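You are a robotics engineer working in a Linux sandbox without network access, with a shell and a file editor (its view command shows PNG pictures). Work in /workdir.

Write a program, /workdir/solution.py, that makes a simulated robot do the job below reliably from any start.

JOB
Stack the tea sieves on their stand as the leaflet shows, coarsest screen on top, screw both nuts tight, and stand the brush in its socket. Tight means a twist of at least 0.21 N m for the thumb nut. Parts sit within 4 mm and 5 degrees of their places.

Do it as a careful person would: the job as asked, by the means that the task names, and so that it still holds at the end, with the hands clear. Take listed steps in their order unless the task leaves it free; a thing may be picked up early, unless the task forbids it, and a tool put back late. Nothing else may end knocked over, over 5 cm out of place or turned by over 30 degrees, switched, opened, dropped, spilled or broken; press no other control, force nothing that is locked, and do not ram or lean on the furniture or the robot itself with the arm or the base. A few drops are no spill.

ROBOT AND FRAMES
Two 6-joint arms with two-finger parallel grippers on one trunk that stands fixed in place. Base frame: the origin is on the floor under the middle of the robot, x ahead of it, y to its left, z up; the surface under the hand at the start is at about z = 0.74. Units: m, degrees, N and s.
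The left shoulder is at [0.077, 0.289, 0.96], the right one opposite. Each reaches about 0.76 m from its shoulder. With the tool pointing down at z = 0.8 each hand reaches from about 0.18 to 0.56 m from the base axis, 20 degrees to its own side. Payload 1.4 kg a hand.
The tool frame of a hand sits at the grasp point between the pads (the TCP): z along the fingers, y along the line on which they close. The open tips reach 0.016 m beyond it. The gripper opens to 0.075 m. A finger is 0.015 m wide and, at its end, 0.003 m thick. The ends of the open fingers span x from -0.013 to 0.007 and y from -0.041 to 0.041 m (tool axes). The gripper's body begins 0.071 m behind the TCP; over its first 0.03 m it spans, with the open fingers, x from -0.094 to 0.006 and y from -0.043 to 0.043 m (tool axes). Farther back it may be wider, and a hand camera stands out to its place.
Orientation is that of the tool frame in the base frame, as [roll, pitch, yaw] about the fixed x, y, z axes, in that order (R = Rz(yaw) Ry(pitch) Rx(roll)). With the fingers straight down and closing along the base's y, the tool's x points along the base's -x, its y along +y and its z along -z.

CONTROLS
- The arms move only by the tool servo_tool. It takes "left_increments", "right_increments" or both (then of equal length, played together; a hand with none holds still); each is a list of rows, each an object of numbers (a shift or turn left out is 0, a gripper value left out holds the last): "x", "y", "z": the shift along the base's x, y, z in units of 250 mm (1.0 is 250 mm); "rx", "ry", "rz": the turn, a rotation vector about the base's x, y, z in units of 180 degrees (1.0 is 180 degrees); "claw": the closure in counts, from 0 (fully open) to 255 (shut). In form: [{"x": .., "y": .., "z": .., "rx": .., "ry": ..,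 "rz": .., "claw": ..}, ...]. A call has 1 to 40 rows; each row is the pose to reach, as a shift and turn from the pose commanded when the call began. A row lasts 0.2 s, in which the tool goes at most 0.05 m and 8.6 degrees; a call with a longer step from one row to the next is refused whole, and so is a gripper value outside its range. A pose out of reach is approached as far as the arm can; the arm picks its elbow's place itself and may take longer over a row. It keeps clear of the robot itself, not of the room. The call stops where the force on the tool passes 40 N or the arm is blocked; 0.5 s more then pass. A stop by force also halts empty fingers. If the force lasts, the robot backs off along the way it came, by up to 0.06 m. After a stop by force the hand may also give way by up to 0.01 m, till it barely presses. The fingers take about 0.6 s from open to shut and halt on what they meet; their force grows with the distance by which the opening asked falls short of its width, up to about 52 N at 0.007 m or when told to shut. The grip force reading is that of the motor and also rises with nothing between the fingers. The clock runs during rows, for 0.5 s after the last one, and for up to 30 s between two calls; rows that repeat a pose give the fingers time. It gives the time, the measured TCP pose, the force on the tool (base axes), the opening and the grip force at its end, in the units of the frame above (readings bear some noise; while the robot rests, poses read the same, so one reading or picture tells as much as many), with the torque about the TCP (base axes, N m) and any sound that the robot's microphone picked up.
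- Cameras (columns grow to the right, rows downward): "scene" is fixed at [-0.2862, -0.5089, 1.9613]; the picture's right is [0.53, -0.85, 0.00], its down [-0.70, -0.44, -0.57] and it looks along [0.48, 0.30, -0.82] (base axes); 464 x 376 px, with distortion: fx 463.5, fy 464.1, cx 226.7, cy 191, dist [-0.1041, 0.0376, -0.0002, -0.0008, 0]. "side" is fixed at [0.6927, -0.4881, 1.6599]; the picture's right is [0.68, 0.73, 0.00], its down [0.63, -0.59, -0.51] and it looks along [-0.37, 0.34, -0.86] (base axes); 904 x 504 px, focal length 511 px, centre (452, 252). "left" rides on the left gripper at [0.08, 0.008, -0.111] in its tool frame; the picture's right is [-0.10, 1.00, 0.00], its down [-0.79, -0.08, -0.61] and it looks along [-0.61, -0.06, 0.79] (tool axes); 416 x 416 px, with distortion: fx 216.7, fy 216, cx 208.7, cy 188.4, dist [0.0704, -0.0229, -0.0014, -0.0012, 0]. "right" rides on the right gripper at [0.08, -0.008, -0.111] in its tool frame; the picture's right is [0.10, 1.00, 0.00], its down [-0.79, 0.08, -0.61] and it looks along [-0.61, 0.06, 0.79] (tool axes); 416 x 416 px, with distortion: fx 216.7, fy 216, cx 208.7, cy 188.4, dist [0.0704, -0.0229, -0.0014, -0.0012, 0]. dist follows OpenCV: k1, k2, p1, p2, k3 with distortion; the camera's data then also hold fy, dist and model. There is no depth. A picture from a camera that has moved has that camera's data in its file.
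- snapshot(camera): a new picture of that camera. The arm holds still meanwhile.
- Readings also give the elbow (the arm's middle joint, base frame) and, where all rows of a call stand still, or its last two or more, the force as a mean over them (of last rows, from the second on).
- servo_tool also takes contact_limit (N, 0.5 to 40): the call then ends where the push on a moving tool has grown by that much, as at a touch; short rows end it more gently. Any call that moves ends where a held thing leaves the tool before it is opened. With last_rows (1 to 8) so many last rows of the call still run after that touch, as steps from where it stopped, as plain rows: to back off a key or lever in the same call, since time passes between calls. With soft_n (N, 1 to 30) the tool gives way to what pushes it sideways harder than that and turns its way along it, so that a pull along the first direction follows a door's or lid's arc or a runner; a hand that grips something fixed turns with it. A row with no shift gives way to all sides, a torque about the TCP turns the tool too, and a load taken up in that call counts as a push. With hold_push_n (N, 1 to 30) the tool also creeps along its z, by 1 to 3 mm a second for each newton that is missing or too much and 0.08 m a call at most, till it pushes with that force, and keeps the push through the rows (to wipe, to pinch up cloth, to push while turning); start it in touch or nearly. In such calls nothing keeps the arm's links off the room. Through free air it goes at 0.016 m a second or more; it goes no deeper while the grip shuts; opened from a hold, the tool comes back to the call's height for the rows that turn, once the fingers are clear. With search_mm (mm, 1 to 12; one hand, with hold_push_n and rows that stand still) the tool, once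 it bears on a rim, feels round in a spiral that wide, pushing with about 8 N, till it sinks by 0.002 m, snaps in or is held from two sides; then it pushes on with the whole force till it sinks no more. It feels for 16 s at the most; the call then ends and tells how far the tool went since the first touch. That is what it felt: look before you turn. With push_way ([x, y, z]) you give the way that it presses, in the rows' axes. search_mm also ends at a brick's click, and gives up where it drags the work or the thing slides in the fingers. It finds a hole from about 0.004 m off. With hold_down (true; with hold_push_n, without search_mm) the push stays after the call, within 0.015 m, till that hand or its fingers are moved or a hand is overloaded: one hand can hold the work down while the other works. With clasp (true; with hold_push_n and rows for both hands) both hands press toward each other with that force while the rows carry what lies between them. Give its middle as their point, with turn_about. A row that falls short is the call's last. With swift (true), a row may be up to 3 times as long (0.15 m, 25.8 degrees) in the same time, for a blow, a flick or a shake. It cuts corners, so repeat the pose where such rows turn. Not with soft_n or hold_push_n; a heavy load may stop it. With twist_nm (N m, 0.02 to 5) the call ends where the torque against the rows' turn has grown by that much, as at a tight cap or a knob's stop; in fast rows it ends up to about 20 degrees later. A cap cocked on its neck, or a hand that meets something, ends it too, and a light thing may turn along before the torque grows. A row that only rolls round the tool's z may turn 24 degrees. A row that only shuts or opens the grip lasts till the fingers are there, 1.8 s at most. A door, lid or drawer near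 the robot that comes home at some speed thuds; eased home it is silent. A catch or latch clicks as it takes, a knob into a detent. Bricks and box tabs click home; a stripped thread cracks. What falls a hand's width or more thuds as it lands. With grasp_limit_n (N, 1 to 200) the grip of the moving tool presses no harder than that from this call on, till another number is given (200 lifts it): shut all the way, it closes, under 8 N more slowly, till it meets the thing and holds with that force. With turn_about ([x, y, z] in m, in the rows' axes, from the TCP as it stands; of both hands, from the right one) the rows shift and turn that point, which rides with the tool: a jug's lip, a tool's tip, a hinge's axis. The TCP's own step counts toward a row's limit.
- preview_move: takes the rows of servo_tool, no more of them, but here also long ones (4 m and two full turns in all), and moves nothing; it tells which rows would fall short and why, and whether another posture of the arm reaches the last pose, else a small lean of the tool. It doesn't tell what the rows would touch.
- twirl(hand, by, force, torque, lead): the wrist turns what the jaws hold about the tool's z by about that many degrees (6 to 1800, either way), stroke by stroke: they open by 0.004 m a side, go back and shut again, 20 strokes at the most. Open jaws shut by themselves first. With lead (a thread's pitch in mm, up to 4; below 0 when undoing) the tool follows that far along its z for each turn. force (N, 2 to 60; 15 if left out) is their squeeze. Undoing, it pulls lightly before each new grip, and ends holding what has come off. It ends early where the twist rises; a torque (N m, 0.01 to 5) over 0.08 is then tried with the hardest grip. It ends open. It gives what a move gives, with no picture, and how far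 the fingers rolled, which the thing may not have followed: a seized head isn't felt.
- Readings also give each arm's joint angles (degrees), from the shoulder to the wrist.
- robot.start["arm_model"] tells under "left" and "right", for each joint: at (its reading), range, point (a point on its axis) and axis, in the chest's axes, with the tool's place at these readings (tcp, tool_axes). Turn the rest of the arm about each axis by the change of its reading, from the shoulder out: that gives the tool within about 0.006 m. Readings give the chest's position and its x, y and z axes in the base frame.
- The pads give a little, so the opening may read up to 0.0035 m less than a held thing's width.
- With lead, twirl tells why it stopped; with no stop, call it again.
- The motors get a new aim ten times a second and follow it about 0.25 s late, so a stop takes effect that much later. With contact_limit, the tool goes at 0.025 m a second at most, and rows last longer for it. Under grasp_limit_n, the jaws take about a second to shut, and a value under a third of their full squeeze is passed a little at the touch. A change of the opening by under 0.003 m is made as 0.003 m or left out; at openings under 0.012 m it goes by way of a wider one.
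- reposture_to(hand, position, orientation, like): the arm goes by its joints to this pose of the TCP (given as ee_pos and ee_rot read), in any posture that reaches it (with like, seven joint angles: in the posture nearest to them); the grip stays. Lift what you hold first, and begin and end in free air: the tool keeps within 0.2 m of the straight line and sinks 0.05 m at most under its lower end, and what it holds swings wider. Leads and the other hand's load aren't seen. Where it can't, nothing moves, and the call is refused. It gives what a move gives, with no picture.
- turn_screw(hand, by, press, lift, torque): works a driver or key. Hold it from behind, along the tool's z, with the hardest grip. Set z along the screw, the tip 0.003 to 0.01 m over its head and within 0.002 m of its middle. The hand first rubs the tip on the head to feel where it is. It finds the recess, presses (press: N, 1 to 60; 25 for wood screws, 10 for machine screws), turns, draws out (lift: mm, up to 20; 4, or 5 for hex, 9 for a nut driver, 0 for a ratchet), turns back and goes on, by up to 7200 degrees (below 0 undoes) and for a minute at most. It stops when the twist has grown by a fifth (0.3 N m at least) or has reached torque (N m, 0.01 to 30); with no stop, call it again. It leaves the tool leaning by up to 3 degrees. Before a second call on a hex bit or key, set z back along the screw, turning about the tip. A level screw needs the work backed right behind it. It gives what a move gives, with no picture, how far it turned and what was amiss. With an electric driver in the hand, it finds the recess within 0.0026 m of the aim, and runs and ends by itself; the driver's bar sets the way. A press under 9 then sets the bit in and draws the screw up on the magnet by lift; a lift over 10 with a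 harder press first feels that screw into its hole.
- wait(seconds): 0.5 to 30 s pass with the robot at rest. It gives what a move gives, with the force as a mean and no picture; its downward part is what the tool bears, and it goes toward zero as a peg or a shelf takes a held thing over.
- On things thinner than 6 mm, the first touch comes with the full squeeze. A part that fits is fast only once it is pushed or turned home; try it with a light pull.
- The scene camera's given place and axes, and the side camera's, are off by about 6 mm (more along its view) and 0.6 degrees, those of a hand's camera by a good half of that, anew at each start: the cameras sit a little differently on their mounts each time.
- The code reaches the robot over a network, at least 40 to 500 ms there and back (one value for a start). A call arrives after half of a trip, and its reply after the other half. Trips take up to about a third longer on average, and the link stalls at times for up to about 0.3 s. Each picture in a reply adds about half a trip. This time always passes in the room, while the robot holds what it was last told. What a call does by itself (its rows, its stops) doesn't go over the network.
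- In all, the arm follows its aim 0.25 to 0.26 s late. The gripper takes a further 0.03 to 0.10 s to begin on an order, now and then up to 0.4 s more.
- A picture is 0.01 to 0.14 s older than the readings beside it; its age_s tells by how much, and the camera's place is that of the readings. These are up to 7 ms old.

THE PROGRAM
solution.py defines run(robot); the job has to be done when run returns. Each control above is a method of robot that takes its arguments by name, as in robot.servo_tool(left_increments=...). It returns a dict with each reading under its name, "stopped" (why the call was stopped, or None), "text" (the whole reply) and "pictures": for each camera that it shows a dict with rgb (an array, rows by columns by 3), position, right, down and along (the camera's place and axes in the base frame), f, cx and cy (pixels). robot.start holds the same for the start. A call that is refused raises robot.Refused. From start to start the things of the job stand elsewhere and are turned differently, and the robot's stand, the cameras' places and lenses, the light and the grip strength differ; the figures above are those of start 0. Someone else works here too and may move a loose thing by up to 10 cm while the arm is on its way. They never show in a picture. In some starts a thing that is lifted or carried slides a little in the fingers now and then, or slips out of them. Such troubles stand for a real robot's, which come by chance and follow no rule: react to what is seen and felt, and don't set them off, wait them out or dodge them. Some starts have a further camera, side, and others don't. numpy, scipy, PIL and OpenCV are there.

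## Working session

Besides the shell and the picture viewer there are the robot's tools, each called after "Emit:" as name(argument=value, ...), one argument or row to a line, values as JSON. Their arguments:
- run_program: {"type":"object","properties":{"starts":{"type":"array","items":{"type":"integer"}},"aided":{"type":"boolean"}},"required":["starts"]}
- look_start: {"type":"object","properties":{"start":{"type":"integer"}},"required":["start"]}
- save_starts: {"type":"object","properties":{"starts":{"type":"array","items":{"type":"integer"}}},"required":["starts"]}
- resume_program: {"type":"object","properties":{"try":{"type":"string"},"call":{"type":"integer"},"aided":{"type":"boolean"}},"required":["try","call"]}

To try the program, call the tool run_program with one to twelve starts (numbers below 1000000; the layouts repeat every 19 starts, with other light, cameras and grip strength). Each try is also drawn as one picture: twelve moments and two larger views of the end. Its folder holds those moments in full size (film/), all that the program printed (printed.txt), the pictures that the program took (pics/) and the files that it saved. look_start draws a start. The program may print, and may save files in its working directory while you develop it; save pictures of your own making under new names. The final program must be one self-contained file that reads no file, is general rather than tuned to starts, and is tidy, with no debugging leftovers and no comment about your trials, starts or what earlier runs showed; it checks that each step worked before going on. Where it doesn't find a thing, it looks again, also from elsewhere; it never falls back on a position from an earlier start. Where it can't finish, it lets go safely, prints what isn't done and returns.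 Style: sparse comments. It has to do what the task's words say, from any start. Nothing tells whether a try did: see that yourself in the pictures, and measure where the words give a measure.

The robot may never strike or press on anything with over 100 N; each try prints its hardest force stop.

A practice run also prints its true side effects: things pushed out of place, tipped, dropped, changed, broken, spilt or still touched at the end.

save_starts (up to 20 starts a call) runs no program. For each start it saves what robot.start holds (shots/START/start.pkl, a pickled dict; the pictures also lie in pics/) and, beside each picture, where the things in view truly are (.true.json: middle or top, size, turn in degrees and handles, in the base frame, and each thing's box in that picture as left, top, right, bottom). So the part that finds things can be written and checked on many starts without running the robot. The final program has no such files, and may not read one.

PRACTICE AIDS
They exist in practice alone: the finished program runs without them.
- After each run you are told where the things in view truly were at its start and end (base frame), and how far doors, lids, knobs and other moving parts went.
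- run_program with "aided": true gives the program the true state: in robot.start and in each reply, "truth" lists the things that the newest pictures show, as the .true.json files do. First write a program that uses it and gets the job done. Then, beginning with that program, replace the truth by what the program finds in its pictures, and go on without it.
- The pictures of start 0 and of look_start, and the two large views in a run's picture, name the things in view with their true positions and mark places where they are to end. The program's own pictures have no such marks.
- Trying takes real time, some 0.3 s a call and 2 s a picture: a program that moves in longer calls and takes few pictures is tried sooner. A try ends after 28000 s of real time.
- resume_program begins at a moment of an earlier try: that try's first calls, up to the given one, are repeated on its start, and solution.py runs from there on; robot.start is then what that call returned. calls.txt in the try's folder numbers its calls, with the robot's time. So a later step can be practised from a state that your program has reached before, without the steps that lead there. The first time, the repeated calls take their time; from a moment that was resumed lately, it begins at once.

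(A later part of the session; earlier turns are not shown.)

```bash
cd /workdir && cat src/e_plan.py src/f_hand.py
```

```text
# ---------------------------------------------------------------- room for the hands

def hand_balls(opening):
    """Balls (x, y, z, radius) that fill the fingers, the gripper's body, the wrist and the camera."""
    balls = []
    for z, back, r, n in ((0.0145, -0.004, 0.0017, 2), (0.009, -0.01, 0.002, 3), (0.003, -0.016, 0.0022, 4),
                          (-0.004, -0.022, 0.0027, 5), (-0.012, -0.028, 0.0035, 5), (-0.021, -0.035, 0.005, 5),
                          (-0.032, -0.048, 0.007, 5), (-0.044, -0.08, 0.01, 5)):
        balls += [(x, s * (opening / 2 + r), z, r) for x in np.linspace(back + r, FINGER_FRONT - r, n) for s in (1, -1)]
    root = max(opening / 2 + 0.01, 0.031)
    balls += [(x, y, -0.06, 0.014) for x in np.linspace(-0.083, -0.005, 5) for y in (root, -root)]
    balls += [(x, 0, -0.06, 0.014) for x in (-0.083, -0.063)]
    balls += [(x, y, -0.086, 0.018) for x in np.linspace(-0.079, -0.009, 4) for y in (-0.028, 0, 0.028)]
    balls += [(-0.044, 0, z, r) for z, r in ((-0.125, 0.036), (-0.166, 0.055), (-0.21, 0.06))]
    balls += [(x, 0, -0.123, 0.01) for x in (0.0, 0.02, 0.04, 0.06)]
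    balls += [(0.086, y, -0.12, 0.016) for y in (0.008, -0.008)]
    return np.array(balls)


def load_balls(thing, grip):
    """Balls that fill a held thing, in the tool's frame; grip is the thing's pose there."""
    balls = np.concatenate([solid.balls() for solid in thing.shape.solids if solid.balls().size])
    return np.c_[apply(grip, balls[:, :3]), balls[:, 3]]


def placed(poses, balls):
    return balls[:, :3] @ np.swapaxes(poses[:, :3, :3], 1, 2) + poses[:, None, :3, 3]


class Room:
    """Where a hand can be: joint limits and the gaps to the table, the parts and what stands behind them."""

    def __init__(self, world, hand, opening, load=None, without=()):
        self.tool, self.balls = world.tools[hand], hand_balls(opening)
        self.bulky = self.balls[self.balls[:, 3] > 0.008]
        if load is not None:
            self.balls = np.r_[self.balls, load]
        self.things = [(inverse(thing.pose()), thing.shape) for thing in world.known()
                       if thing not in without and not thing.held()]
        self.back, self.middle, self.slack = world.back, world.stand.place()[1], world.slack

    def ease(self, poses):
        """Degrees to the nearest joint limit, or millimetres to where the arm thinks that it meets the robot."""
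        q = self.tool.joints_for(poses)
        margins = np.degrees(np.minimum(q - JOINT_LOW, JOINT_HIGH - q))
        margins[:, 2] *= np.minimum(np.abs(margins[:, 2]) / 64, 1) ** 1.6
        ease = margins.min(1)
        near = (ease > -5) & (poses[:, 0, 3] < 0.35)
        p = placed(forward(self.tool.hand, q[near]), self.bulky)
        gap = np.min([solid.distance(p) for solid in (PLINTH, *ARM_FEET)], 0) - self.bulky[:, 3]
        ease[near] = np.minimum(ease[near], 1000 * gap.min(1))
        return ease

    def gaps(self, poses, balls=None):
        """The gap around each ball at each pose, up to 0.03."""
        balls = self.balls if balls is None else balls
        p = placed(poses, balls)
        floor = TABLE + np.where(balls[:, 3] > 0.008, 0.012, 0.002)
        leaflet = self.back + 0.3 * (p[..., 2] - TABLE) + 0.6 * np.maximum(p[..., 1] - self.middle, 0)
        gap = np.minimum(p[..., 2] - floor, leaflet - p[..., 0])
        near = p[..., 0] < 0.24
        gap[near] = np.minimum(gap[near], PLINTH.distance(p[near]) + 0.004)
        for to_thing, shape in self.things:
            local, reach = apply(to_thing, p), balls[:, 3] + 0.03
            near = (local[..., 2] < shape.height + reach) & (np.hypot(local[..., 0], local[..., 1]) < shape.radius + reach)
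            if near.any():
                gap[near] = np.minimum(gap[near], np.min([s.distance(local[near]) for s in shape.solids], 0))
        return np.minimum(gap - balls[:, 3] + self.slack, 0.03)

    def gap(self, poses):
        return self.gaps(poses).min(1)

    def route(self, start, goal, margin=0.015):
        """Poses to pass from start to goal, joined by free straight ways, or None."""
        ends = np.array([start, goal])
        end_gap, least_ease = self.gap(ends), min(3.0, self.ease(ends).min() - 0.5)

        def free(poses):
            away = np.linalg.norm(poses[:, None, :3, 3] - ends[:, :3, 3], axis=-1)
            need = np.minimum((end_gap - 0.002 + 0.08 * np.maximum(away - 0.03, 0)).min(1), margin)
            ok = self.ease(poses) > least_ease
            ok[ok] = self.gap(poses[ok]) > need[ok]
            return ok

        def joined(A, B):
            way = between(A, B, 0.008)
            return free(way[::-5]).all() and free(way).all()

        if joined(start, goal):
            return [goal]
        nodes, halfway = [], forward(self.tool.hand, joints(self.tool.hand, ends).mean(0))
        turned_far = np.linalg.norm(rotvec(start @ inverse(goal))) > 1.5
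        for end, other in (ends, ends[::-1]):
            home = unit((arm_base(self.tool.hand) - end[:3, 3]) * (1, 1, 0))
            tipped = Rotation.from_rotvec(np.cross(UP, home) * 0.25).as_matrix() @ end[:3, :3]
            shifts = [np.zeros(3)] + [turn(2, a) @ home * d for a in np.radians([0, 30, -30, 60, -60, 95, -95])
                                      for d in (0.06, 0.13)]
            for up, shift, R in itertools.product((0, 0.02, 0.05, 0.09, 0.14, 0.19), shifts,
                                                  (end[:3, :3], (halfway if turned_far else other)[:3, :3], tipped)):
                nodes.append(rigid(end[:3, 3] + up * UP + shift, R))
        nodes = np.array(nodes)
        nodes = np.r_[ends, nodes[free(nodes)]]
        angle = np.arccos(np.clip((np.einsum("aij,bij->ab", nodes[:, :3, :3], nodes[:, :3, :3]) - 1) / 2, -1, 1))
        length = np.linalg.norm(nodes[:, None, :3, 3] - nodes[:, :3, 3], axis=-1) + 0.1 * angle
        cramped = 1 + 60 * (0.03 - self.gap(nodes))
        cost = np.where(angle < 2.4, length * (cramped[:, None] + cramped) / 2 + 0.04, np.inf)
        checked = set()
        for _ in range(400):
            before = dijkstra(cost, indices=1, return_predecessors=True)[1]
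            if before[0] < 0:
                return None
            path = [0]
            while path[-1] != 1:
                path.append(before[path[-1]])
            for a, b in zip(path, path[1:]):
                if (a, b) not in checked:
                    if not joined(nodes[a], nodes[b]):
                        # Ways much like a blocked one are tried later.
                        alike = np.exp(-(length[a][:, None] + length[b]) / 0.06)
                        cost += 0.1 * (alike + alike.T)
                        cost[a, b] = cost[b, a] = np.inf
                        break
                    checked.add((a, b))
            else:
                return list(nodes[path[1:]])
        return None

    def worth(self, poses, heights, watched):
        """How comfortable it is to come straight down to each pose, with a point of the tool's frame in clear sight.

        Below 0 it can't be done."""
        worth = np.minimum(np.min([(self.ease(raised(poses, h)) - 1) / full for h, full in zip(heights, (12, 12, 4))], 0), 1)
        bulk = np.clip((-self.balls[:, 2] - 0.02) / 0.035, 0, 1)
        for h in heights:
            ok = worth > 0
            room = (self.gaps(raised(poses[ok], h)) - 0.0005 - 0.0035 * bulk) / (0.002 + 0.02 * bulk)
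            worth[ok] = np.minimum(worth[ok], room.min(1))
        sight = np.linspace(self.tool.camera.local[:3, 3], watched, 9)[:-3]
        ok = worth > 0
        worth[ok] *= 0.4 + 20 * np.maximum(self.gaps(raised(poses[ok], heights[1]), np.c_[sight, np.zeros(6)]).min(1), 0)
        return worth


# ---------------------------------------------------------------- moving a hand

STIFFNESS = np.array([80, 80, 80, 12, 12, 12])
FRICTION = np.radians([0.12, 0.28, 0.1, 0.18, 0.2, 0.2])
WEIGHTS = {"pan": 1.8, "ring": 1.8, "lid": 1.5, "bar": 0.5, "nut": 0.6}
SLIDE = spread((1.0, 0.2, 1.0), (0.5, 1.5, 0.5))


class Trouble(Exception):
    """A step didn't work."""


def allowed(q):
    """Joint angles within their ranges, with the elbow kept from stretching out."""
    q = q + max(JOINT_LOW[2] + np.radians(8) - q[2], 0) * np.array([0, -0.5, 1, -0.5, 0, 0])
    return np.clip(q, JOINT_LOW + 0.005, JOINT_HIGH - 0.005)


class Hand:
    """One arm, moved by the true poses of its tool."""

    def __init__(self, robot, world, name):
        self.robot, self.world, self.name, self.tool = robot, world, name, world.tools[name]
        self.aim, self.astray, self.reply = self.tool.reading, False, robot.start
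        self.load = self.grasp = None

    def pose(self):
        return self.tool.pose()

    def miss(self, T):
        return T[:3, 3] - self.pose()[:3, 3]

    def room(self, opening=None):
        load = load_balls(self.load, self.load.local) if self.load else None
        return Room(self.world, self.name, self.tool.opening if opening is None else opening, load)

    def torque_about(self, point):
        """The upward part of the torque on the tool, about a point."""
        force, torque = self.reply[self.name + "_ft_force"], self.reply[self.name + "_wrist_torque"]
        return torque[2] + np.cross(self.pose()[:3, 3] - point, force)[2]

    def take_in(self, reply):
        self.reply, self.tool.opening = reply, reply[self.name + "_grip_width"]
        self.tool.read(read_pose(reply, self.name))

    def rows(self, aims):
        """Splits the way into rows that are short enough, also for a nearly straight elbow, which sets the arm swinging."""
        bends = np.degrees(joints(self.name, np.array([self.aim, *aims]))[:, 2] - ELBOW_BEND)
        least = np.abs(np.diff(bends)) / np.maximum((bends[1:] + bends[:-1]) / 12, 4)
        return [T for A, B, n in zip([self.aim, *aims], aims, least) for T in between(A, B, 0.045, 8.5, n)]

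    def play(self, aims, opening=None, **options):
        """Runs through commanded poses; tells whether it got to the last one."""
        aims, arrived = self.rows(aims), True
        claw = {} if opening is None else {"claw": int(round(255 * (1 - min(opening, OPEN) / OPEN)))}
        while aims and arrived:
            part, aims = aims[:40], aims[40:]
            steps = [np.r_[(T - self.aim)[:3, 3] / 0.25, rotvec(T @ inverse(self.aim)) / np.pi] for T in part]
            rows = [dict(zip(("x", "y", "z", "rx", "ry", "rz"), step.tolist()), **claw) for step in steps]
            self.take_in(self.robot.servo_tool(**{self.name + "_increments": rows}, **options))
            arrived = not (self.reply["stopped"] or any("out of reach" in key for key in self.reply))
            self.aim = part[-1]
        if self.astray or not arrived:
            self.stay()
        if self.load and self.tool.opening < 0.4 * self.grasp.width:
            self.lose()
        return arrived

    def stay(self):
        """Commands the arm to where it is, as the commanded pose is unknown after a call that ended early."""
        self.aim = forward(self.name, allowed(self.tool.parent.q + self.sag(self.tool.parent.q)))
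        angles = Rotation.from_matrix(self.aim[:3, :3]).as_euler("xyz", degrees=True)
        try:
            self.take_in(self.robot.reposture_to(hand=self.name, position=self.aim[:3, 3].tolist(), orientation=angles.tolist(),
                                                 like=self.reply[self.name + "_joint angles"]))
            self.astray = False
        except self.robot.Refused:
            self.astray = True

    def sag(self, q):
        if self.load is None:
            return 0.0
        z = (forward(self.name, q + 1e-4 * np.eye(7, 6)) @ self.load.local)[:, 2, 3]
        return WEIGHTS.get(self.load.name, 0.2) * (z[:6] - z[6]) / 1e-4 / STIFFNESS

    def command(self, T, keep=0.0):
        """The pose to command so as to get to T. On a short way a share of the joints' present lag is kept."""
        q = self.tool.joints_for(T)
        aim = q + self.sag(q)
        if keep:
            now, trail = joints(self.name, self.aim), np.linalg.norm((self.aim - self.tool.reading)[:3, 3])
            aim += keep * (now - self.tool.parent.q - self.sag(q)) * 0.01 / max(trail, 0.01)
            aim += FRICTION * np.tanh((aim - now) / 0.004)
        return forward(self.name, allowed(aim))

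    def glide(self, aim, step):
        way = between(self.aim, aim, step, 7)
        if not self.play([*way, way[-1]]):
            raise Trouble("the %s hand was stopped" % self.name)

    def nudge(self, shift, step=0.003):
        self.glide(forward(self.name, allowed(joints(self.name, shifted(self.aim, shift)))), step)

    def lower(self, T, within=0.001, tries=3):
        """Comes down to T and nudges the tool sideways, never back up, as the joints lag otherwise on that way."""
        for attempt in range(tries):
            miss = self.miss(T)
            aside = np.hypot(miss[0], miss[1])
            if aside < within and miss[2] > -0.002:
                return
            self.glide(self.command(raised(T, -max(miss[2], 0)), 0.9 if attempt and aside > 0.002 else 0.6), 0.007)

    def follow(self, route):
        """Goes straight from pose to pose, to end in free air."""
        aims, last = [], self.aim
        for via in route:
            way = between(last, self.command(via), 0.022 if self.load else 0.03, 7.5)
            aims, last = aims + [*way, way[-1], way[-1]], way[-1]
        return self.play(aims[:-1])

    def rise(self, height):
        """Goes straight up, as far as there is reach and room."""
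        room, way = self.room(), np.array([raised(self.pose(), dz) for dz in np.linspace(0, height, 9)])
        ease, gap = room.ease(way), room.gap(way)
        free = (ease > min(ease[0] - 0.5, 1.5)) & (gap > min(gap[0] - 0.002, 0.002))
        self.follow([way[max(np.cumprod(free).sum() - 1, 2)]])

    def route(self, T, opening=None):
        """A free way to T, if need be from higher up; the fingers take the opening as soon as they have room for that."""
        for last in (False, True):
            if opening is not None and abs(opening - self.tool.opening) > 0.003:
                widths = np.linspace(self.tool.opening, opening, 4)[1:]
                if min(self.room(width).gap(self.pose()[None])[0] for width in widths) > 0.008:
                    self.grip(opening)
            route = self.room().route(self.pose(), T)
            if route or last or opening is None or not self.cramped():
                return route
            self.rise(0.04)

    def cramped(self):
        return self.room().gap(self.pose()[None])[0] < 0.022

    def travel(self, T, opening=None, route=None):
        route = route or self.route(T, opening)
        if route is None:
            raise Trouble("no free way for the %s hand" % self.name)
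        if not self.follow(route) or np.linalg.norm(self.miss(T)) > 0.018:
            raise Trouble("the %s hand was held up on its way" % self.name)
        if opening is not None and abs(opening - self.tool.opening) > 0.003:
            self.grip(opening)

    def grip(self, opening, force=200):
        self.play([self.aim] * 2, opening, grasp_limit_n=force)

    def take(self, thing, grasp):
        self.grip(0, 35)
        if abs(self.tool.opening - grasp.width) > 0.0025 + 0.04 * grasp.width:
            self.grip(grasp.opening)
            thing.lost = True
            raise Trouble("the grip on the %s missed" % thing.name)
        thing.shape, self.load, self.grasp = SHAPES[thing.name], thing, grasp
        thing.move_to(self.tool, spread(0, 0))
        thing.doubt(thing.in_own_axes(spread((2, 1.5, 1.5), (2.5, 3, 3))))

    def let_go(self):
        thing, self.load = self.load, None
        thing.move_to(None, spread((1.5, 1.5, 2), 2))
        self.grip(self.grasp.opening)

    def lose(self):
        thing, self.load = self.load, None
        thing.hang(None, rigid((*thing.place()[:2], TABLE + thing.shape.rest)), JOLT)
        thing.lost = True
        raise Trouble("the %s slipped out of the fingers" % thing.name)

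    def look(self):
        if self.load:
            self.load.doubt(self.load.in_own_axes(SLIDE))
        shot = self.robot.snapshot(camera=self.name)["pictures"][self.name]
        picture = self.world.picture(self.name, shot)
        self.world.track(picture)
        return picture
```

```bash
cd /workdir && cat src/g_job.py
```

```text
# ---------------------------------------------------------------- grips and seats

PLATE, PITCH, SKIRT, LEDGE = 0.01, 0.034, 0.008, 0.011
RIMS = PLATE + 0.03 + PITCH * np.arange(4)
BAR_SEAT, NUT_SEAT, THREAD_TOP, STUD_TIP = 0.146, 0.156, 0.163, 0.17
SOCKET_FLOOR, SOCKET_TOP = 0.0105, 0.0343
TIP = np.array([0.001, 0.0, 0.016])
AZIMUTHS = np.radians(np.arange(0, 360, 6))
PICK_HEIGHTS = (0, 0.015, 0.04)
OVER = 0.02


class Grasp:
    """The tool's pose on an upright part, its tips depth below a point, and the width that it should then read."""

    def __init__(self, point, depth, tilt, width, liking=0.0):
        tip = np.array(point) - (0.4 * depth * np.tan(np.radians(22 - tilt)), 0, depth)
        self.pose = rigid(tip, pointing(0, tilt)) @ rigid(-TIP)
        self.width, self.opening, self.liking = width, width + 0.018, liking - abs(tilt - 20) / 40


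def grasps(name):
    top, tilts = SHAPES[name].height, (5, 14, 22, 30, 36, 42, 47)
    if name in ("pan", "ring"):
        return [Grasp((0, side * 0.049, top), 0.017, tilt, 0.004) for tilt in tilts for side in (1, -1)]
    if name.endswith("screen"):
        return [Grasp((0, 0, top), 0.014, tilt, 0.012) for tilt in tilts]
    if name == "lid":
        return [Grasp((0, 0, top), 0.017, tilt, 0.0152) for tilt in tilts]
    if name == "bar":
        return [Grasp((x, 0, top), 0.0085, tilt, 0.0375, -3 * abs(x)) for tilt in tilts for x in (-0.02, 0, 0.025)]
    if name == "nut":
        return [Grasp((0, 0, top), 0.011, tilt, 0.0288) for tilt in (-15, -5) + tilts + (54, 62)]
    return [Grasp((0, 0, z), 0.016, tilt, 0.0136, -10 * (z - 0.06) - 1.5 * (tilt < 0) + abs(tilt - 20) / 40)
            for tilt in (-52, -45, -38, -30, -20, -10, 20, 30, 42, 48, 54, 60) for z in (0.06, 0.07)]


class Seat:
    """Where a part belongs, on the stand or (without one) on the table, and how far above that it begins to enter."""

    def __init__(self, stand, local, entry=0.0, below=None):
        self.stand, self.local, self.entry, self.below = stand, local, entry, below

    def pose(self, play=0.0003):
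        """The pose of the seated part: centred on the part below, and by some play nearer to the stand's axis."""
        T = self.stand.pose() @ self.local if self.stand else self.local
        if self.below is None:
            return T
        off = apply(inverse(T), self.below.place()) * (1, 1, 0)
        return T @ rigid(off - unit(off) * min(np.linalg.norm(off), play))

    def heights(self, least=0.0):
        return np.linspace(least, self.entry + OVER, 3)

    def offset(self, thing):
        return inverse(self.pose()) @ thing.pose()

    def holds(self, thing):
        T = self.offset(thing)
        slope = np.hypot(T[2, 0], T[2, 1]) if thing.shape.round else abs(T[2, 0])
        high = T[2, 3] + thing.shape.radius * slope
        return not thing.lost and np.hypot(T[0, 3], T[1, 3]) < 0.004 and high < max(0.003, 0.25 * self.entry)


def turnings(thing):
    return rigid(R=turn(2, AZIMUTHS if thing.shape.round else np.array([0, np.pi])))


def resting(thing):
    """A thing's pose, set upright unless it clearly leans."""
    T = thing.pose()
    return T if tilt_of(T) > 6 else rigid(T[:3, 3], turn(2, yaw_of(T)))


def rolled(degrees):
    """A roll of the bar about its length, which its holes allow and which lets the arm reach farther."""
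    return turned_about(np.eye(4), UP * 0.004, turn(0, np.radians(degrees)))


def release_height(thing, seat, roll):
    """The bar is let go just over its seat, where the fingertips stay clear of the lid."""
    return 0.0 if thing.shape.round or not seat.stand else 0.004 + 0.0007 * abs(roll)


def nearest_turning(thing, base, grip, near):
    """The tool's pose that has the thing at base, with the bearing nearest to that of the pose near."""
    T = base @ grip
    if thing.shape.round:
        M = base[:3, :3].T @ near[:3, :3] @ grip[:3, :3].T
        return base @ rigid(R=turn(2, np.arctan2(M[1, 0] - M[0, 1], M[0, 0] + M[1, 1]))) @ grip
    return T if T[:3, 1] @ near[:3, 1] > 0 else base @ rigid(R=turn(2, np.pi)) @ grip


# ---------------------------------------------------------------- looking for things

VIEWS = (((0.38, 0.12, 1.0), -35, 15), ((0.3, 0.12, 0.98), 0, 0), ((0.37, 0.36, 1.0), 5, 12),
         ((0.25, 0.14, 0.97), -70, 0), ((0.25, 0.33, 1.0), -10, 3), ((0.46, 0.22, 0.98), -15, 25))
PARK = ((0.28, 0.42, 1.0), -10, 10)
SIGHT = np.array([-0.38, 0.0, 0.925])
TABLE_SPOTS = np.array([(x, y, TABLE) for x in (0.28, 0.48) for y in (-0.45, -0.27, -0.09, 0.09, 0.27, 0.45)])


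def view_pose(hand, view):
    p, azimuth, tilt = view
    return rigid(np.multiply(p, (1, SIDE[hand.name], 1)), pointing(azimuth * SIDE[hand.name], tilt))


class Lookout:
    """Both hands, as the bearers of their cameras."""

    def __init__(self, robot):
        self.world = World(robot.start)
        self.hands = [Hand(robot, self.world, name) for name in HANDS]
        self.stand, self.stand_checked = self.world.stand, False

    def survey(self):
        for view, hand in itertools.product(VIEWS, self.hands):
            hand.follow([view_pose(hand, view)])
            self.world.discover(hand.look())
            if all(thing.known for thing in self.world.things):
                return
        for thing in self.world.things[::-1]:
            if not thing.known:
                self.find(thing)

    def park(self, hand):
        if np.linalg.norm(hand.miss(view_pose(hand, PARK))) > 0.03:
            hand.travel(view_pose(hand, PARK))

    def make_way_for(self, hand):
        for other in self.hands:
            if other is not hand:
                self.park(other)

    def viewpoints(self, point, distance, count):
        """Hands and poses from which a camera sees a point, the nearest first and then from other sides."""
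        R = np.array([pointing(azimuth, tilt) for azimuth in range(-120, 121, 20) for tilt in (0, 15, 30, 45)])
        views = []
        for hand in self.hands:
            room = hand.room(OPEN)
            poses = rigid(point - R @ (distance * SIGHT + hand.tool.mount[:3, 3]), R)
            sight = np.c_[np.linspace(0, 0.7 * distance, 12)[:, None] * SIGHT + hand.tool.mount[:3, 3], np.zeros(12)]
            poses = poses[(room.ease(poses) > 5) & (room.gap(poses) > 0.025)]
            for T, clear in zip(poses, room.gaps(poses, sight).min(1)):
                effort = np.linalg.norm(hand.miss(T)) + 0.1 * np.linalg.norm(rotvec(T @ inverse(hand.pose())))
                views.append([effort - 15 * min(clear, 0.02), hand, T])
        for _ in range(min(count, len(views))):
            _, hand, T = views.pop(int(np.argmin([view[0] for view in views])))
            yield hand, T
            for view in views:
                view[0] += 2 * np.exp(-np.linalg.norm(rotvec(view[2] @ inverse(T))) ** 2)

    def look_from(self, hand, T):
        self.make_way_for(hand)
        opening = None if hand.load else OPEN
        route = hand.route(T, opening)
        if route:
            hand.travel(T, opening, route)
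            self.world.discover(hand.look())

    def find(self, thing):
        """Looks for a lost thing around its last place, and then all over the table."""
        last = thing.place() if thing.known else np.array([0.4, 0.0, TABLE])
        spots = sorted(TABLE_SPOTS, key=lambda spot: np.linalg.norm(spot - last))
        near = 0.33 if thing.shape.radius > 0.04 else 0.22
        for point, distance, count in [(last, near, 3)] + [(spot, 0.33, 1) for spot in spots] + [(last, 0.26, 6)]:
            for hand, T in self.viewpoints(point, distance, count) if thing.lost else ():
                self.look_from(hand, T)
                if not thing.lost:
                    return
        if thing.lost:
            raise Trouble("the %s can't be found" % thing.name)

    def sight(self, hand, thing):
        """Makes sure of a thing, as far as the hand's camera can see it."""
        for _ in range(2):
            picture = hand.look()
            if thing.seen or not thing.match or thing.match.count < 12:
                return
        thing.lost = True
        self.world.discover(picture)
        raise Trouble("the %s is not where it was" % thing.name)

    def sight_stand(self, hand):
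        """Makes sure of the stand or of what it bears; in doubt, steps back for a better look."""
        family = [thing for thing in self.world.things if self.stand in (thing, thing.parent)]
        for _ in range(2):
            hand.look()
            if any(thing.seen for thing in family) or not any(thing.match and thing.match.count > 25 for thing in family):
                return
        if not self.stand_checked:
            before, back = self.stand.pose(), inverse(self.stand.pose()) @ hand.pose()
            self.stand.lost = True
            hand.rise(0.03)
            self.find(self.stand)
            if np.abs(self.stand.pose() - before)[:3].dot((0.1, 0.1, 0, 1)).max() > 0.012:
                raise Trouble("the stand has been moved")
            self.stand_checked = True
            self.make_way_for(hand)
            hand.travel(raised(self.stand.pose() @ back, 0.02))
            hand.look()


# ---------------------------------------------------------------- picking and placing

class Fitter(Lookout):
    def __init__(self, robot):
        super().__init__(robot)
        self.homes = {}

    def options(self, hand, thing, base, grip, opening, heights):
        """Tool poses that have the thing at base, and what each is worth."""
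        poses = base @ turnings(thing) @ grip
        without = () if np.allclose(base[:3, 3], thing.place()) else (thing,)
        worth = Room(self.world, hand.name, opening, without=without).worth(
            poses, heights, apply(inverse(grip), UP * min(thing.shape.height, 0.04)))
        facing = unit(-poses[:, :2, 0]) @ unit(base[:2, 3] - arm_base(hand.name)[:2])
        return poses, np.where(worth > 0, 3 - 0.25 / (np.abs(worth) + 0.1) + 0.2 * facing, -9)

    def seatings(self, hand, thing, seat, grip, opening):
        """Worth, tool pose and roll of the ways to seat a thing, the best first."""
        ways = []
        for roll in (0, 3, -3, 6, -6, 9, -9, 12, -12) if seat.stand and not thing.shape.round else (0,):
            heights = seat.heights(release_height(thing, seat, roll))
            poses, worth = self.options(hand, thing, seat.pose() @ rolled(roll), grip, opening, heights)
            ways += [(w - 0.6 * (roll / 12) ** 2 - abs(roll) / 40, T, roll) for w, T in zip(worth, poses) if w > 0]
        return sorted(ways, key=lambda way: -way[0])

    def plans(self, thing, start, seat):
        """Worth, hand, grasp and picking pose of the ways to take a thing from start to its seat, the best first."""
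        plans = []
        for hand, grasp in itertools.product(self.hands, grasps(thing.name)):
            picks, worth = self.options(hand, thing, start, grasp.pose, grasp.opening, PICK_HEIGHTS)
            for placing, _, _ in self.seatings(hand, thing, seat, grasp.pose, grasp.opening)[:1] if worth.max() > 0 else ():
                plans.append((0.7 * worth.max() + placing + grasp.liking, hand, grasp, picks[worth.argmax()]))
        return sorted(plans, key=lambda plan: -plan[0])

    def free_places(self, thing):
        """Places on the trays that this thing or a large one has left."""
        others = [other for other in self.world.parts if other is not thing and other.parent is None]
        return [Seat(None, home) for owner, home in self.homes.items()
                if (owner is thing or owner.shape.round and thing.shape.round and owner.shape.radius > 0.04)
                and not any(other.shape.round and np.linalg.norm((other.place() - home[:3, 3])[:2])
                            < other.shape.radius + thing.shape.radius + 0.01 for other in others)]

    def relay(self, thing, seat):
        """Sets a thing down where it can be taken on to its seat."""
        legs = []
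        for place in self.free_places(thing):
            second = self.plans(thing, place.pose(), seat)
            first = second and self.plans(thing, resting(thing), place)
            if first:
                legs.append((min(first[0][0], second[0][0]), first[0], place))
        if not legs:
            raise Trouble("the %s is out of reach" % thing.name)
        _, (_, hand, grasp, near), place = max(legs, key=lambda leg: leg[0])
        self.pick(hand, thing, grasp, near)
        self.put_down(hand, place)

    def pick(self, hand, thing, grasp, near):
        def target(height):
            return raised(nearest_turning(thing, resting(thing), grasp.pose, near), height)

        self.make_way_for(hand)
        for _ in range(2):
            hand.travel(target(0.04), grasp.opening)
            self.sight(hand, thing)
            if np.linalg.norm(hand.miss(target(0.04))[:2]) < 0.009:
                break
        hand.lower(target(0.02), 0.003, 2)
        self.sight(hand, thing)
        hand.lower(target(0), 0.0015)
        if hand.miss(target(0))[2] < -0.005:
            raise Trouble("the fingers didn't get round the %s" % thing.name)
        self.homes.setdefault(thing, resting(thing))
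        hand.take(thing, grasp)
        hand.rise(0.035)
        hand.look()

    def carry(self, hand, seat):
        """Brings the load over a seat; gives the roll with which it is to enter."""
        thing = hand.load
        for _, T, roll in self.seatings(hand, thing, seat, inverse(thing.local), hand.grasp.opening)[:6]:
            over = raised(T, seat.entry + OVER)
            route = hand.route(over)
            if route:
                hand.travel(over, route=route)
                return roll
        raise Trouble("no way to carry the %s" % thing.name)

    def put_down(self, hand, place):
        thing = hand.load
        self.carry(hand, place)
        for height in (0.008, 0):
            hand.look()
            hand.lower(raised(nearest_turning(thing, place.pose(), inverse(thing.local), hand.pose()), height), 0.003, 2)
        hand.let_go()
        hand.rise(0.04)
        hand.look()

    def peep(self, hand):
        """Looks past the load from both sides, as it hides its seat from straight above."""
        over, room = hand.pose(), hand.room()
        for side in (1, -1):
            aside = shifted(over, side * unit(over[:3, 1] * (1, 1, 0)) * (0.02 + min(hand.load.shape.radius, 0.02)))
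            way = between(over, aside)
            if room.ease(way).min() > 1 and room.gap(way).min() > min(0.006, room.gap(over[None])[0] - 0.001):
                hand.follow([aside])
                self.sight_stand(hand)
        hand.follow([over])

    def insert(self, hand, seat, roll):
        """Sets the load lightly on its seat's mouth and draws it across till it drops in."""
        thing, near = hand.load, hand.pose()
        stacked, entered = thing.shape.round and thing.shape.radius > 0.04, min(0.0035, seat.entry - 0.002)
        last = release_height(thing, seat, roll)

        def target(height, off=0.0, play=0.0003):
            base = seat.pose(play) @ rolled(roll)
            return shifted(nearest_turning(thing, base, inverse(thing.local), near), off + UP * height)

        def depth():
            return seat.entry + hand.miss(target(0))[2]

        def aside():
            return np.linalg.norm(hand.miss(target(0))[:2])

        for attempt in range(12):
            way = turn(2, yaw_of(near) + 2.4 * (attempt - 1))[:, 0]
            off = -0.002 * way * (attempt > 0)
            if attempt % 4 == 0 and (attempt or not stacked):
                self.peep(hand)
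            self.sight_stand(hand)
            if aside() > 0.008 or depth() > -0.008:
                hand.follow([target(seat.entry + OVER)])
            hand.lower(target(seat.entry + 0.011, off), 0.002, 2)
            hand.look()
            hand.lower(target(seat.entry + 0.004, off), 0.0007, 4)
            if aside() > 0.0025 + 0.002 * (attempt > 0):
                continue
            hand.nudge(UP * min(depth() - 0.008, -0.003))
            self.note("touch", hand, seat)
            if depth() < entered:
                pressed, before = hand.aim, hand.pose()
                hand.nudge(0.009 * (way if attempt else unit(hand.miss(target(0)) * (1, 1, 0))) - 0.001 * UP, 0.002)
                self.note("drag", hand, seat)
                hand.nudge((pressed - hand.aim + 0.7 * (hand.pose() - before))[:3, 3] * (1, 1, 0) - 0.002 * UP)
                self.note("back", hand, seat)
            if depth() > entered:
                for _ in range(2):
                    miss = hand.miss(target(last, play=0.001)) * (stacked, stacked, 1)
                    if np.hypot(miss[0], miss[1]) > 0.001 or miss[2] < -0.001:
                        hand.nudge(np.clip(miss, (-0.003, -0.003, -1), (0.003, 0.003, 0)), 0.004)
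                        self.note("down", hand, seat)
                if depth() > seat.entry - last - min(0.45 * seat.entry, 0.005) and aside() < 0.005:
                    return
            hand.follow([raised(hand.pose(), max(depth(), 0) + 0.01), target(seat.entry + OVER)])
        raise Trouble("the %s doesn't go into its place" % thing.name)

    def note(self, *a):
        pass

    def inspect(self, hand, thing, seat):
        """Sees whether a thing that was let go sits in its seat, from other sides too if it doesn't seem to."""
        self.settle(thing, seat, spread((1, 1, 1.2), 0.8))
        hand.look()
        for hand, T in self.viewpoints(thing.place() + UP * thing.shape.height, 0.2, 3):
            if thing.seen and seat.holds(thing):
                break
            self.look_from(hand, T)
        thing.lost = not thing.seen

    def settle(self, thing, seat, covariance):
        off = np.clip(seat.offset(thing)[:3, 3] * (1, 1, 0), -0.0012, 0.0012)
        yaw = np.pi * (not thing.shape.round and seat.offset(thing)[0, 0] < 0)
        thing.hang(self.stand, inverse(self.stand.pose()) @ seat.pose() @ rigid(off, turn(2, yaw)), covariance)

    def recover(self):
        """Gets both hands empty and clear of the parts."""
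        for hand in self.hands:
            if hand.cramped():
                hand.rise(0.04)
            if hand.load:
                hand.look()
                thing = hand.load
                places = [place for place in self.free_places(thing)
                          if self.seatings(hand, thing, place, inverse(thing.local), hand.grasp.opening)]
                self.put_down(hand, places[-1] if places else Seat(None, self.homes[thing]))

    def persist(self, step, *arguments):
        """Tries a step again after trouble."""
        for left in range(7, -1, -1):
            self.stand_checked, self.world.slack = False, 0.0008 * np.clip(6 - left, 0, 3)
            try:
                if left < 7:
                    self.recover()
                return step(*arguments)
            except Trouble as trouble:
                if not left or "can't be found" in str(trouble):
                    raise
                print("Trying again, as", trouble)

    def install(self, thing, seat):
        self.find(self.stand)
        self.find(thing)
        if not seat.holds(thing):
            if not self.plans(thing, resting(thing), seat):
                self.relay(thing, seat)
            for _, hand, grasp, near in self.plans(thing, resting(thing), seat)[:1]:
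                self.pick(hand, thing, grasp, near)
                self.insert(hand, seat, self.carry(hand, seat))
                hand.let_go()
                hand.rise(0.04)
                self.inspect(hand, thing, seat)
        if not seat.holds(thing):
            raise Trouble("the %s doesn't sit right" % thing.name)
        self.settle(thing, seat, spread((0.7, 0.7, 0.4), 0.3))


# ---------------------------------------------------------------- screwing a nut down

SEATED, MOST_TURNS = 2160, 10
LOOSE, FIRM = 0.044, 0.0245
# Twists in N m: what the joints' friction adds to a reading, the least that will do, and what is aimed at.
DRAG, TIGHT, SNUG = 0.12, 0.27, 0.34


class Screwing:
    """Strokes of one hand about a stud's axis, with the tool tilted so that the arm can reach."""

    def __init__(self, fitter, nut, seat):
        self.fitter, self.nut, self.seat = fitter, nut, seat
        self.hand = self.grasp = None
        self.turned = self.low = self.high = 0.0

    def plan(self):
        """Chooses the hand and the tilt that allow the longest stroke."""
        best, bearings = -np.inf, np.radians(np.arange(0, 360, 4))
        for hand, grasp in itertools.product(self.fitter.hands, grasps("nut")):
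            poses = self.seat.pose() @ rigid(R=turn(2, bearings)) @ grasp.pose
            room = Room(self.fitter.world, hand.name, LOOSE, without=(self.nut,))
            worth = room.worth(poses, (NUT_SEAT - THREAD_TOP, 0, 0.012), apply(inverse(grasp.pose), UP * 0.016))
            for span in re.finditer("1{5,}", "".join("01"[int(w > 0.2)] for w in np.tile(worth, 2))):
                middle, half = 2 * (span.start() + span.end() - 1), min(2 * (len(span.group()) - 1), 60)
                value = half + 15 * grasp.liking - 25 * grasp.liking ** 2 - 20 * np.linalg.norm(hand.miss(poses[0]))
                if value > best:
                    best, self.hand, self.grasp, self.low, self.high = value, hand, grasp, middle - half, middle + half
        if best == -np.inf:
            raise Trouble("no hand can turn the nut")

    def place(self):
        sunk = min(self.turned / SEATED, 1) * (THREAD_TOP - NUT_SEAT)
        return raised(self.seat.local, -sunk)

    def pose(self, bearing, dz=0.0):
        return self.fitter.stand.pose() @ self.place() @ rigid(UP * dz, turn(2, np.radians(bearing))) @ self.grasp.pose

    def bearing(self):
        middle = (self.low + self.high) / 2
        return middle + np.degrees(wrap(yaw_of(self.hand.pose() @ inverse(self.pose(middle)))))

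    def swing(self, to, opening, dz=0.0, **options):
        """Sets the opening and turns to a bearing."""
        start = self.bearing()
        way = np.linspace(start, to, int(abs(to - start) / 8.2) + 2)[1:]
        return self.hand.play([self.hand.aim] + [self.hand.command(self.pose(b, dz)) for b in way], opening, **options)

    def torque(self):
        return self.hand.torque_about(self.seat.pose()[:3, 3])

    def look(self):
        self.nut.hang(self.fitter.stand, self.place(), spread((0.3, 0.3, 2), 0.5))
        self.fitter.sight_stand(self.hand)

    def work(self):
        if not self.seat.holds(self.nut):
            self.fitter.find(self.nut)
            self.turned *= self.seat.holds(self.nut)
        self.fitter.install(self.nut, self.seat)
        self.plan()
        hand, middle = self.hand, (self.low + self.high) / 2
        self.fitter.make_way_for(hand)
        hand.travel(self.pose(middle, 0.025), LOOSE)
        self.look()
        hand.grip(LOOSE)
        hand.lower(self.pose(middle), 0.002)
        strokes = itertools.count()
        while not (self.turned >= SEATED and self.tighten()):
            if self.turned > 360 * MOST_TURNS:
                self.turned = 0.0
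                raise Trouble("the nut doesn't come tight")
            if not self.stroke(next(strokes) % 4 == 0) and self.turned < SEATED and self.tighten():
                break
        self.turned = SEATED
        hand.rise(0.03)
        self.look()

    def stroke(self, looking):
        """One stroke with a light grip; tells whether the nut ran free."""
        if not self.swing(self.high, LOOSE):
            raise Trouble("the %s hand was stopped at the nut" % self.hand.name)
        if looking:
            self.look()
        free = self.swing(self.low, FIRM, -0.003 if self.turned < 720 else -0.001, twist_nm=0.18)
        self.note("stroke")
        self.check_grip()
        self.turned += self.high - self.bearing()
        return free

    def check_grip(self):
        if abs(self.hand.tool.opening - self.grasp.width) > 0.002:
            self.hand.grip(LOOSE)
            self.nut.lost = True
            raise Trouble("the fingers lost the nut")

    def wring(self):
        """Turns in small steps with the hardest grip; gives the highest twist that held for two steps."""
        hand, bearing = self.hand, min((self.low + self.high) / 2 + 20, self.high)
        self.swing(bearing, LOOSE)
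        self.look()
        hand.lower(self.pose(bearing), 0.0012, 2)
        hand.grip(0)
        self.check_grip()
        twists, best, end = [0.0], 0.0, max(bearing - 45, self.low)
        while bearing > end and best < SNUG and twists[-1] > max(twists) - 0.2 and (len(twists) < 6 or best > 0.08):
            step = 3 if max(twists) > 0.08 or len(twists) < 3 else 6
            bearing, self.turned = bearing - step, self.turned + step
            hand.play([hand.command(self.pose(bearing))] * 2)
            twists.append(self.torque() - DRAG)
            best = max(best, min(twists[-2:]))
            self.note("wring")
        hand.grip(LOOSE)
        return best

    def tighten(self):
        """Tells whether the nut has withstood more than the twist asked for, in grip after grip."""
        held = []
        while len(held) < 8:
            held.append(self.wring())
            if held[-1] < 0.1:
                return False
            if len(held) >= 2 and min(held[-2:]) >= SNUG or len(held) >= 3 and min(held[-3:]) >= TIGHT:
                return True
        return False

    def note(self, what):
        pass


# ---------------------------------------------------------------- the job

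def steps(fitter):
    """What is to be done, in order: a description, a method and its arguments."""
    stand, pan, *rings, fine, medium, coarse, lid, bar, nut, other_nut, brush = fitter.world.parts

    def placing(thing, z, entry, at=(0, 0), below=None):
        return "place the " + thing.name, fitter.install, thing, Seat(stand, rigid((*at, z)), entry, below)

    todo = [placing(pan, PLATE, 0.0045)]
    for rim_height, below, ring, sieve in zip(RIMS, [pan, *rings], rings, (fine, medium, coarse)):
        todo.append(placing(ring, rim_height - SKIRT, SKIRT, below=below))
        todo.append(placing(sieve, rim_height - SKIRT + LEDGE, ring.shape.height - LEDGE, below=ring))
    todo.append(placing(lid, RIMS[3] - SKIRT, SKIRT, below=rings[2]))
    todo.append(placing(bar, BAR_SEAT, STUD_TIP - BAR_SEAT))
    for thing, stud in zip((nut, other_nut), STUDS):
        seat = Seat(stand, rigid((*stud, THREAD_TOP)), STUD_TIP - THREAD_TOP)
        todo.append(("put a nut on and screw it tight", Screwing(fitter, thing, seat).work))
    todo.append(("make sure that the first nut is still tight", todo[-2][1]))
    todo.append(placing(brush, SOCKET_FLOOR, SOCKET_TOP - SOCKET_FLOOR, SOCKET))
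    return todo


def withdraw(fitter):
    """Sets down what is held and takes both hands out of the way."""
    for step in [fitter.recover] * 2 + [lambda hand=hand: fitter.park(hand) for hand in fitter.hands]:
        try:
            step()
        except Trouble as trouble:
            print("While withdrawing,", trouble)


def run(robot):
    fitter = Fitter(robot)
    todo = steps(fitter)
    try:
        fitter.survey()
        while todo:
            fitter.persist(*todo[0][1:])
            todo.pop(0)
        print("Done: the sieves are stacked, both nuts are tight and the brush stands in its socket.")
    except (Trouble, robot.Refused) as trouble:
        print("Stopped, as %s. Not done: %s." % (trouble, "; ".join(step[0] for step in todo)))
    withdraw(fitter)
```

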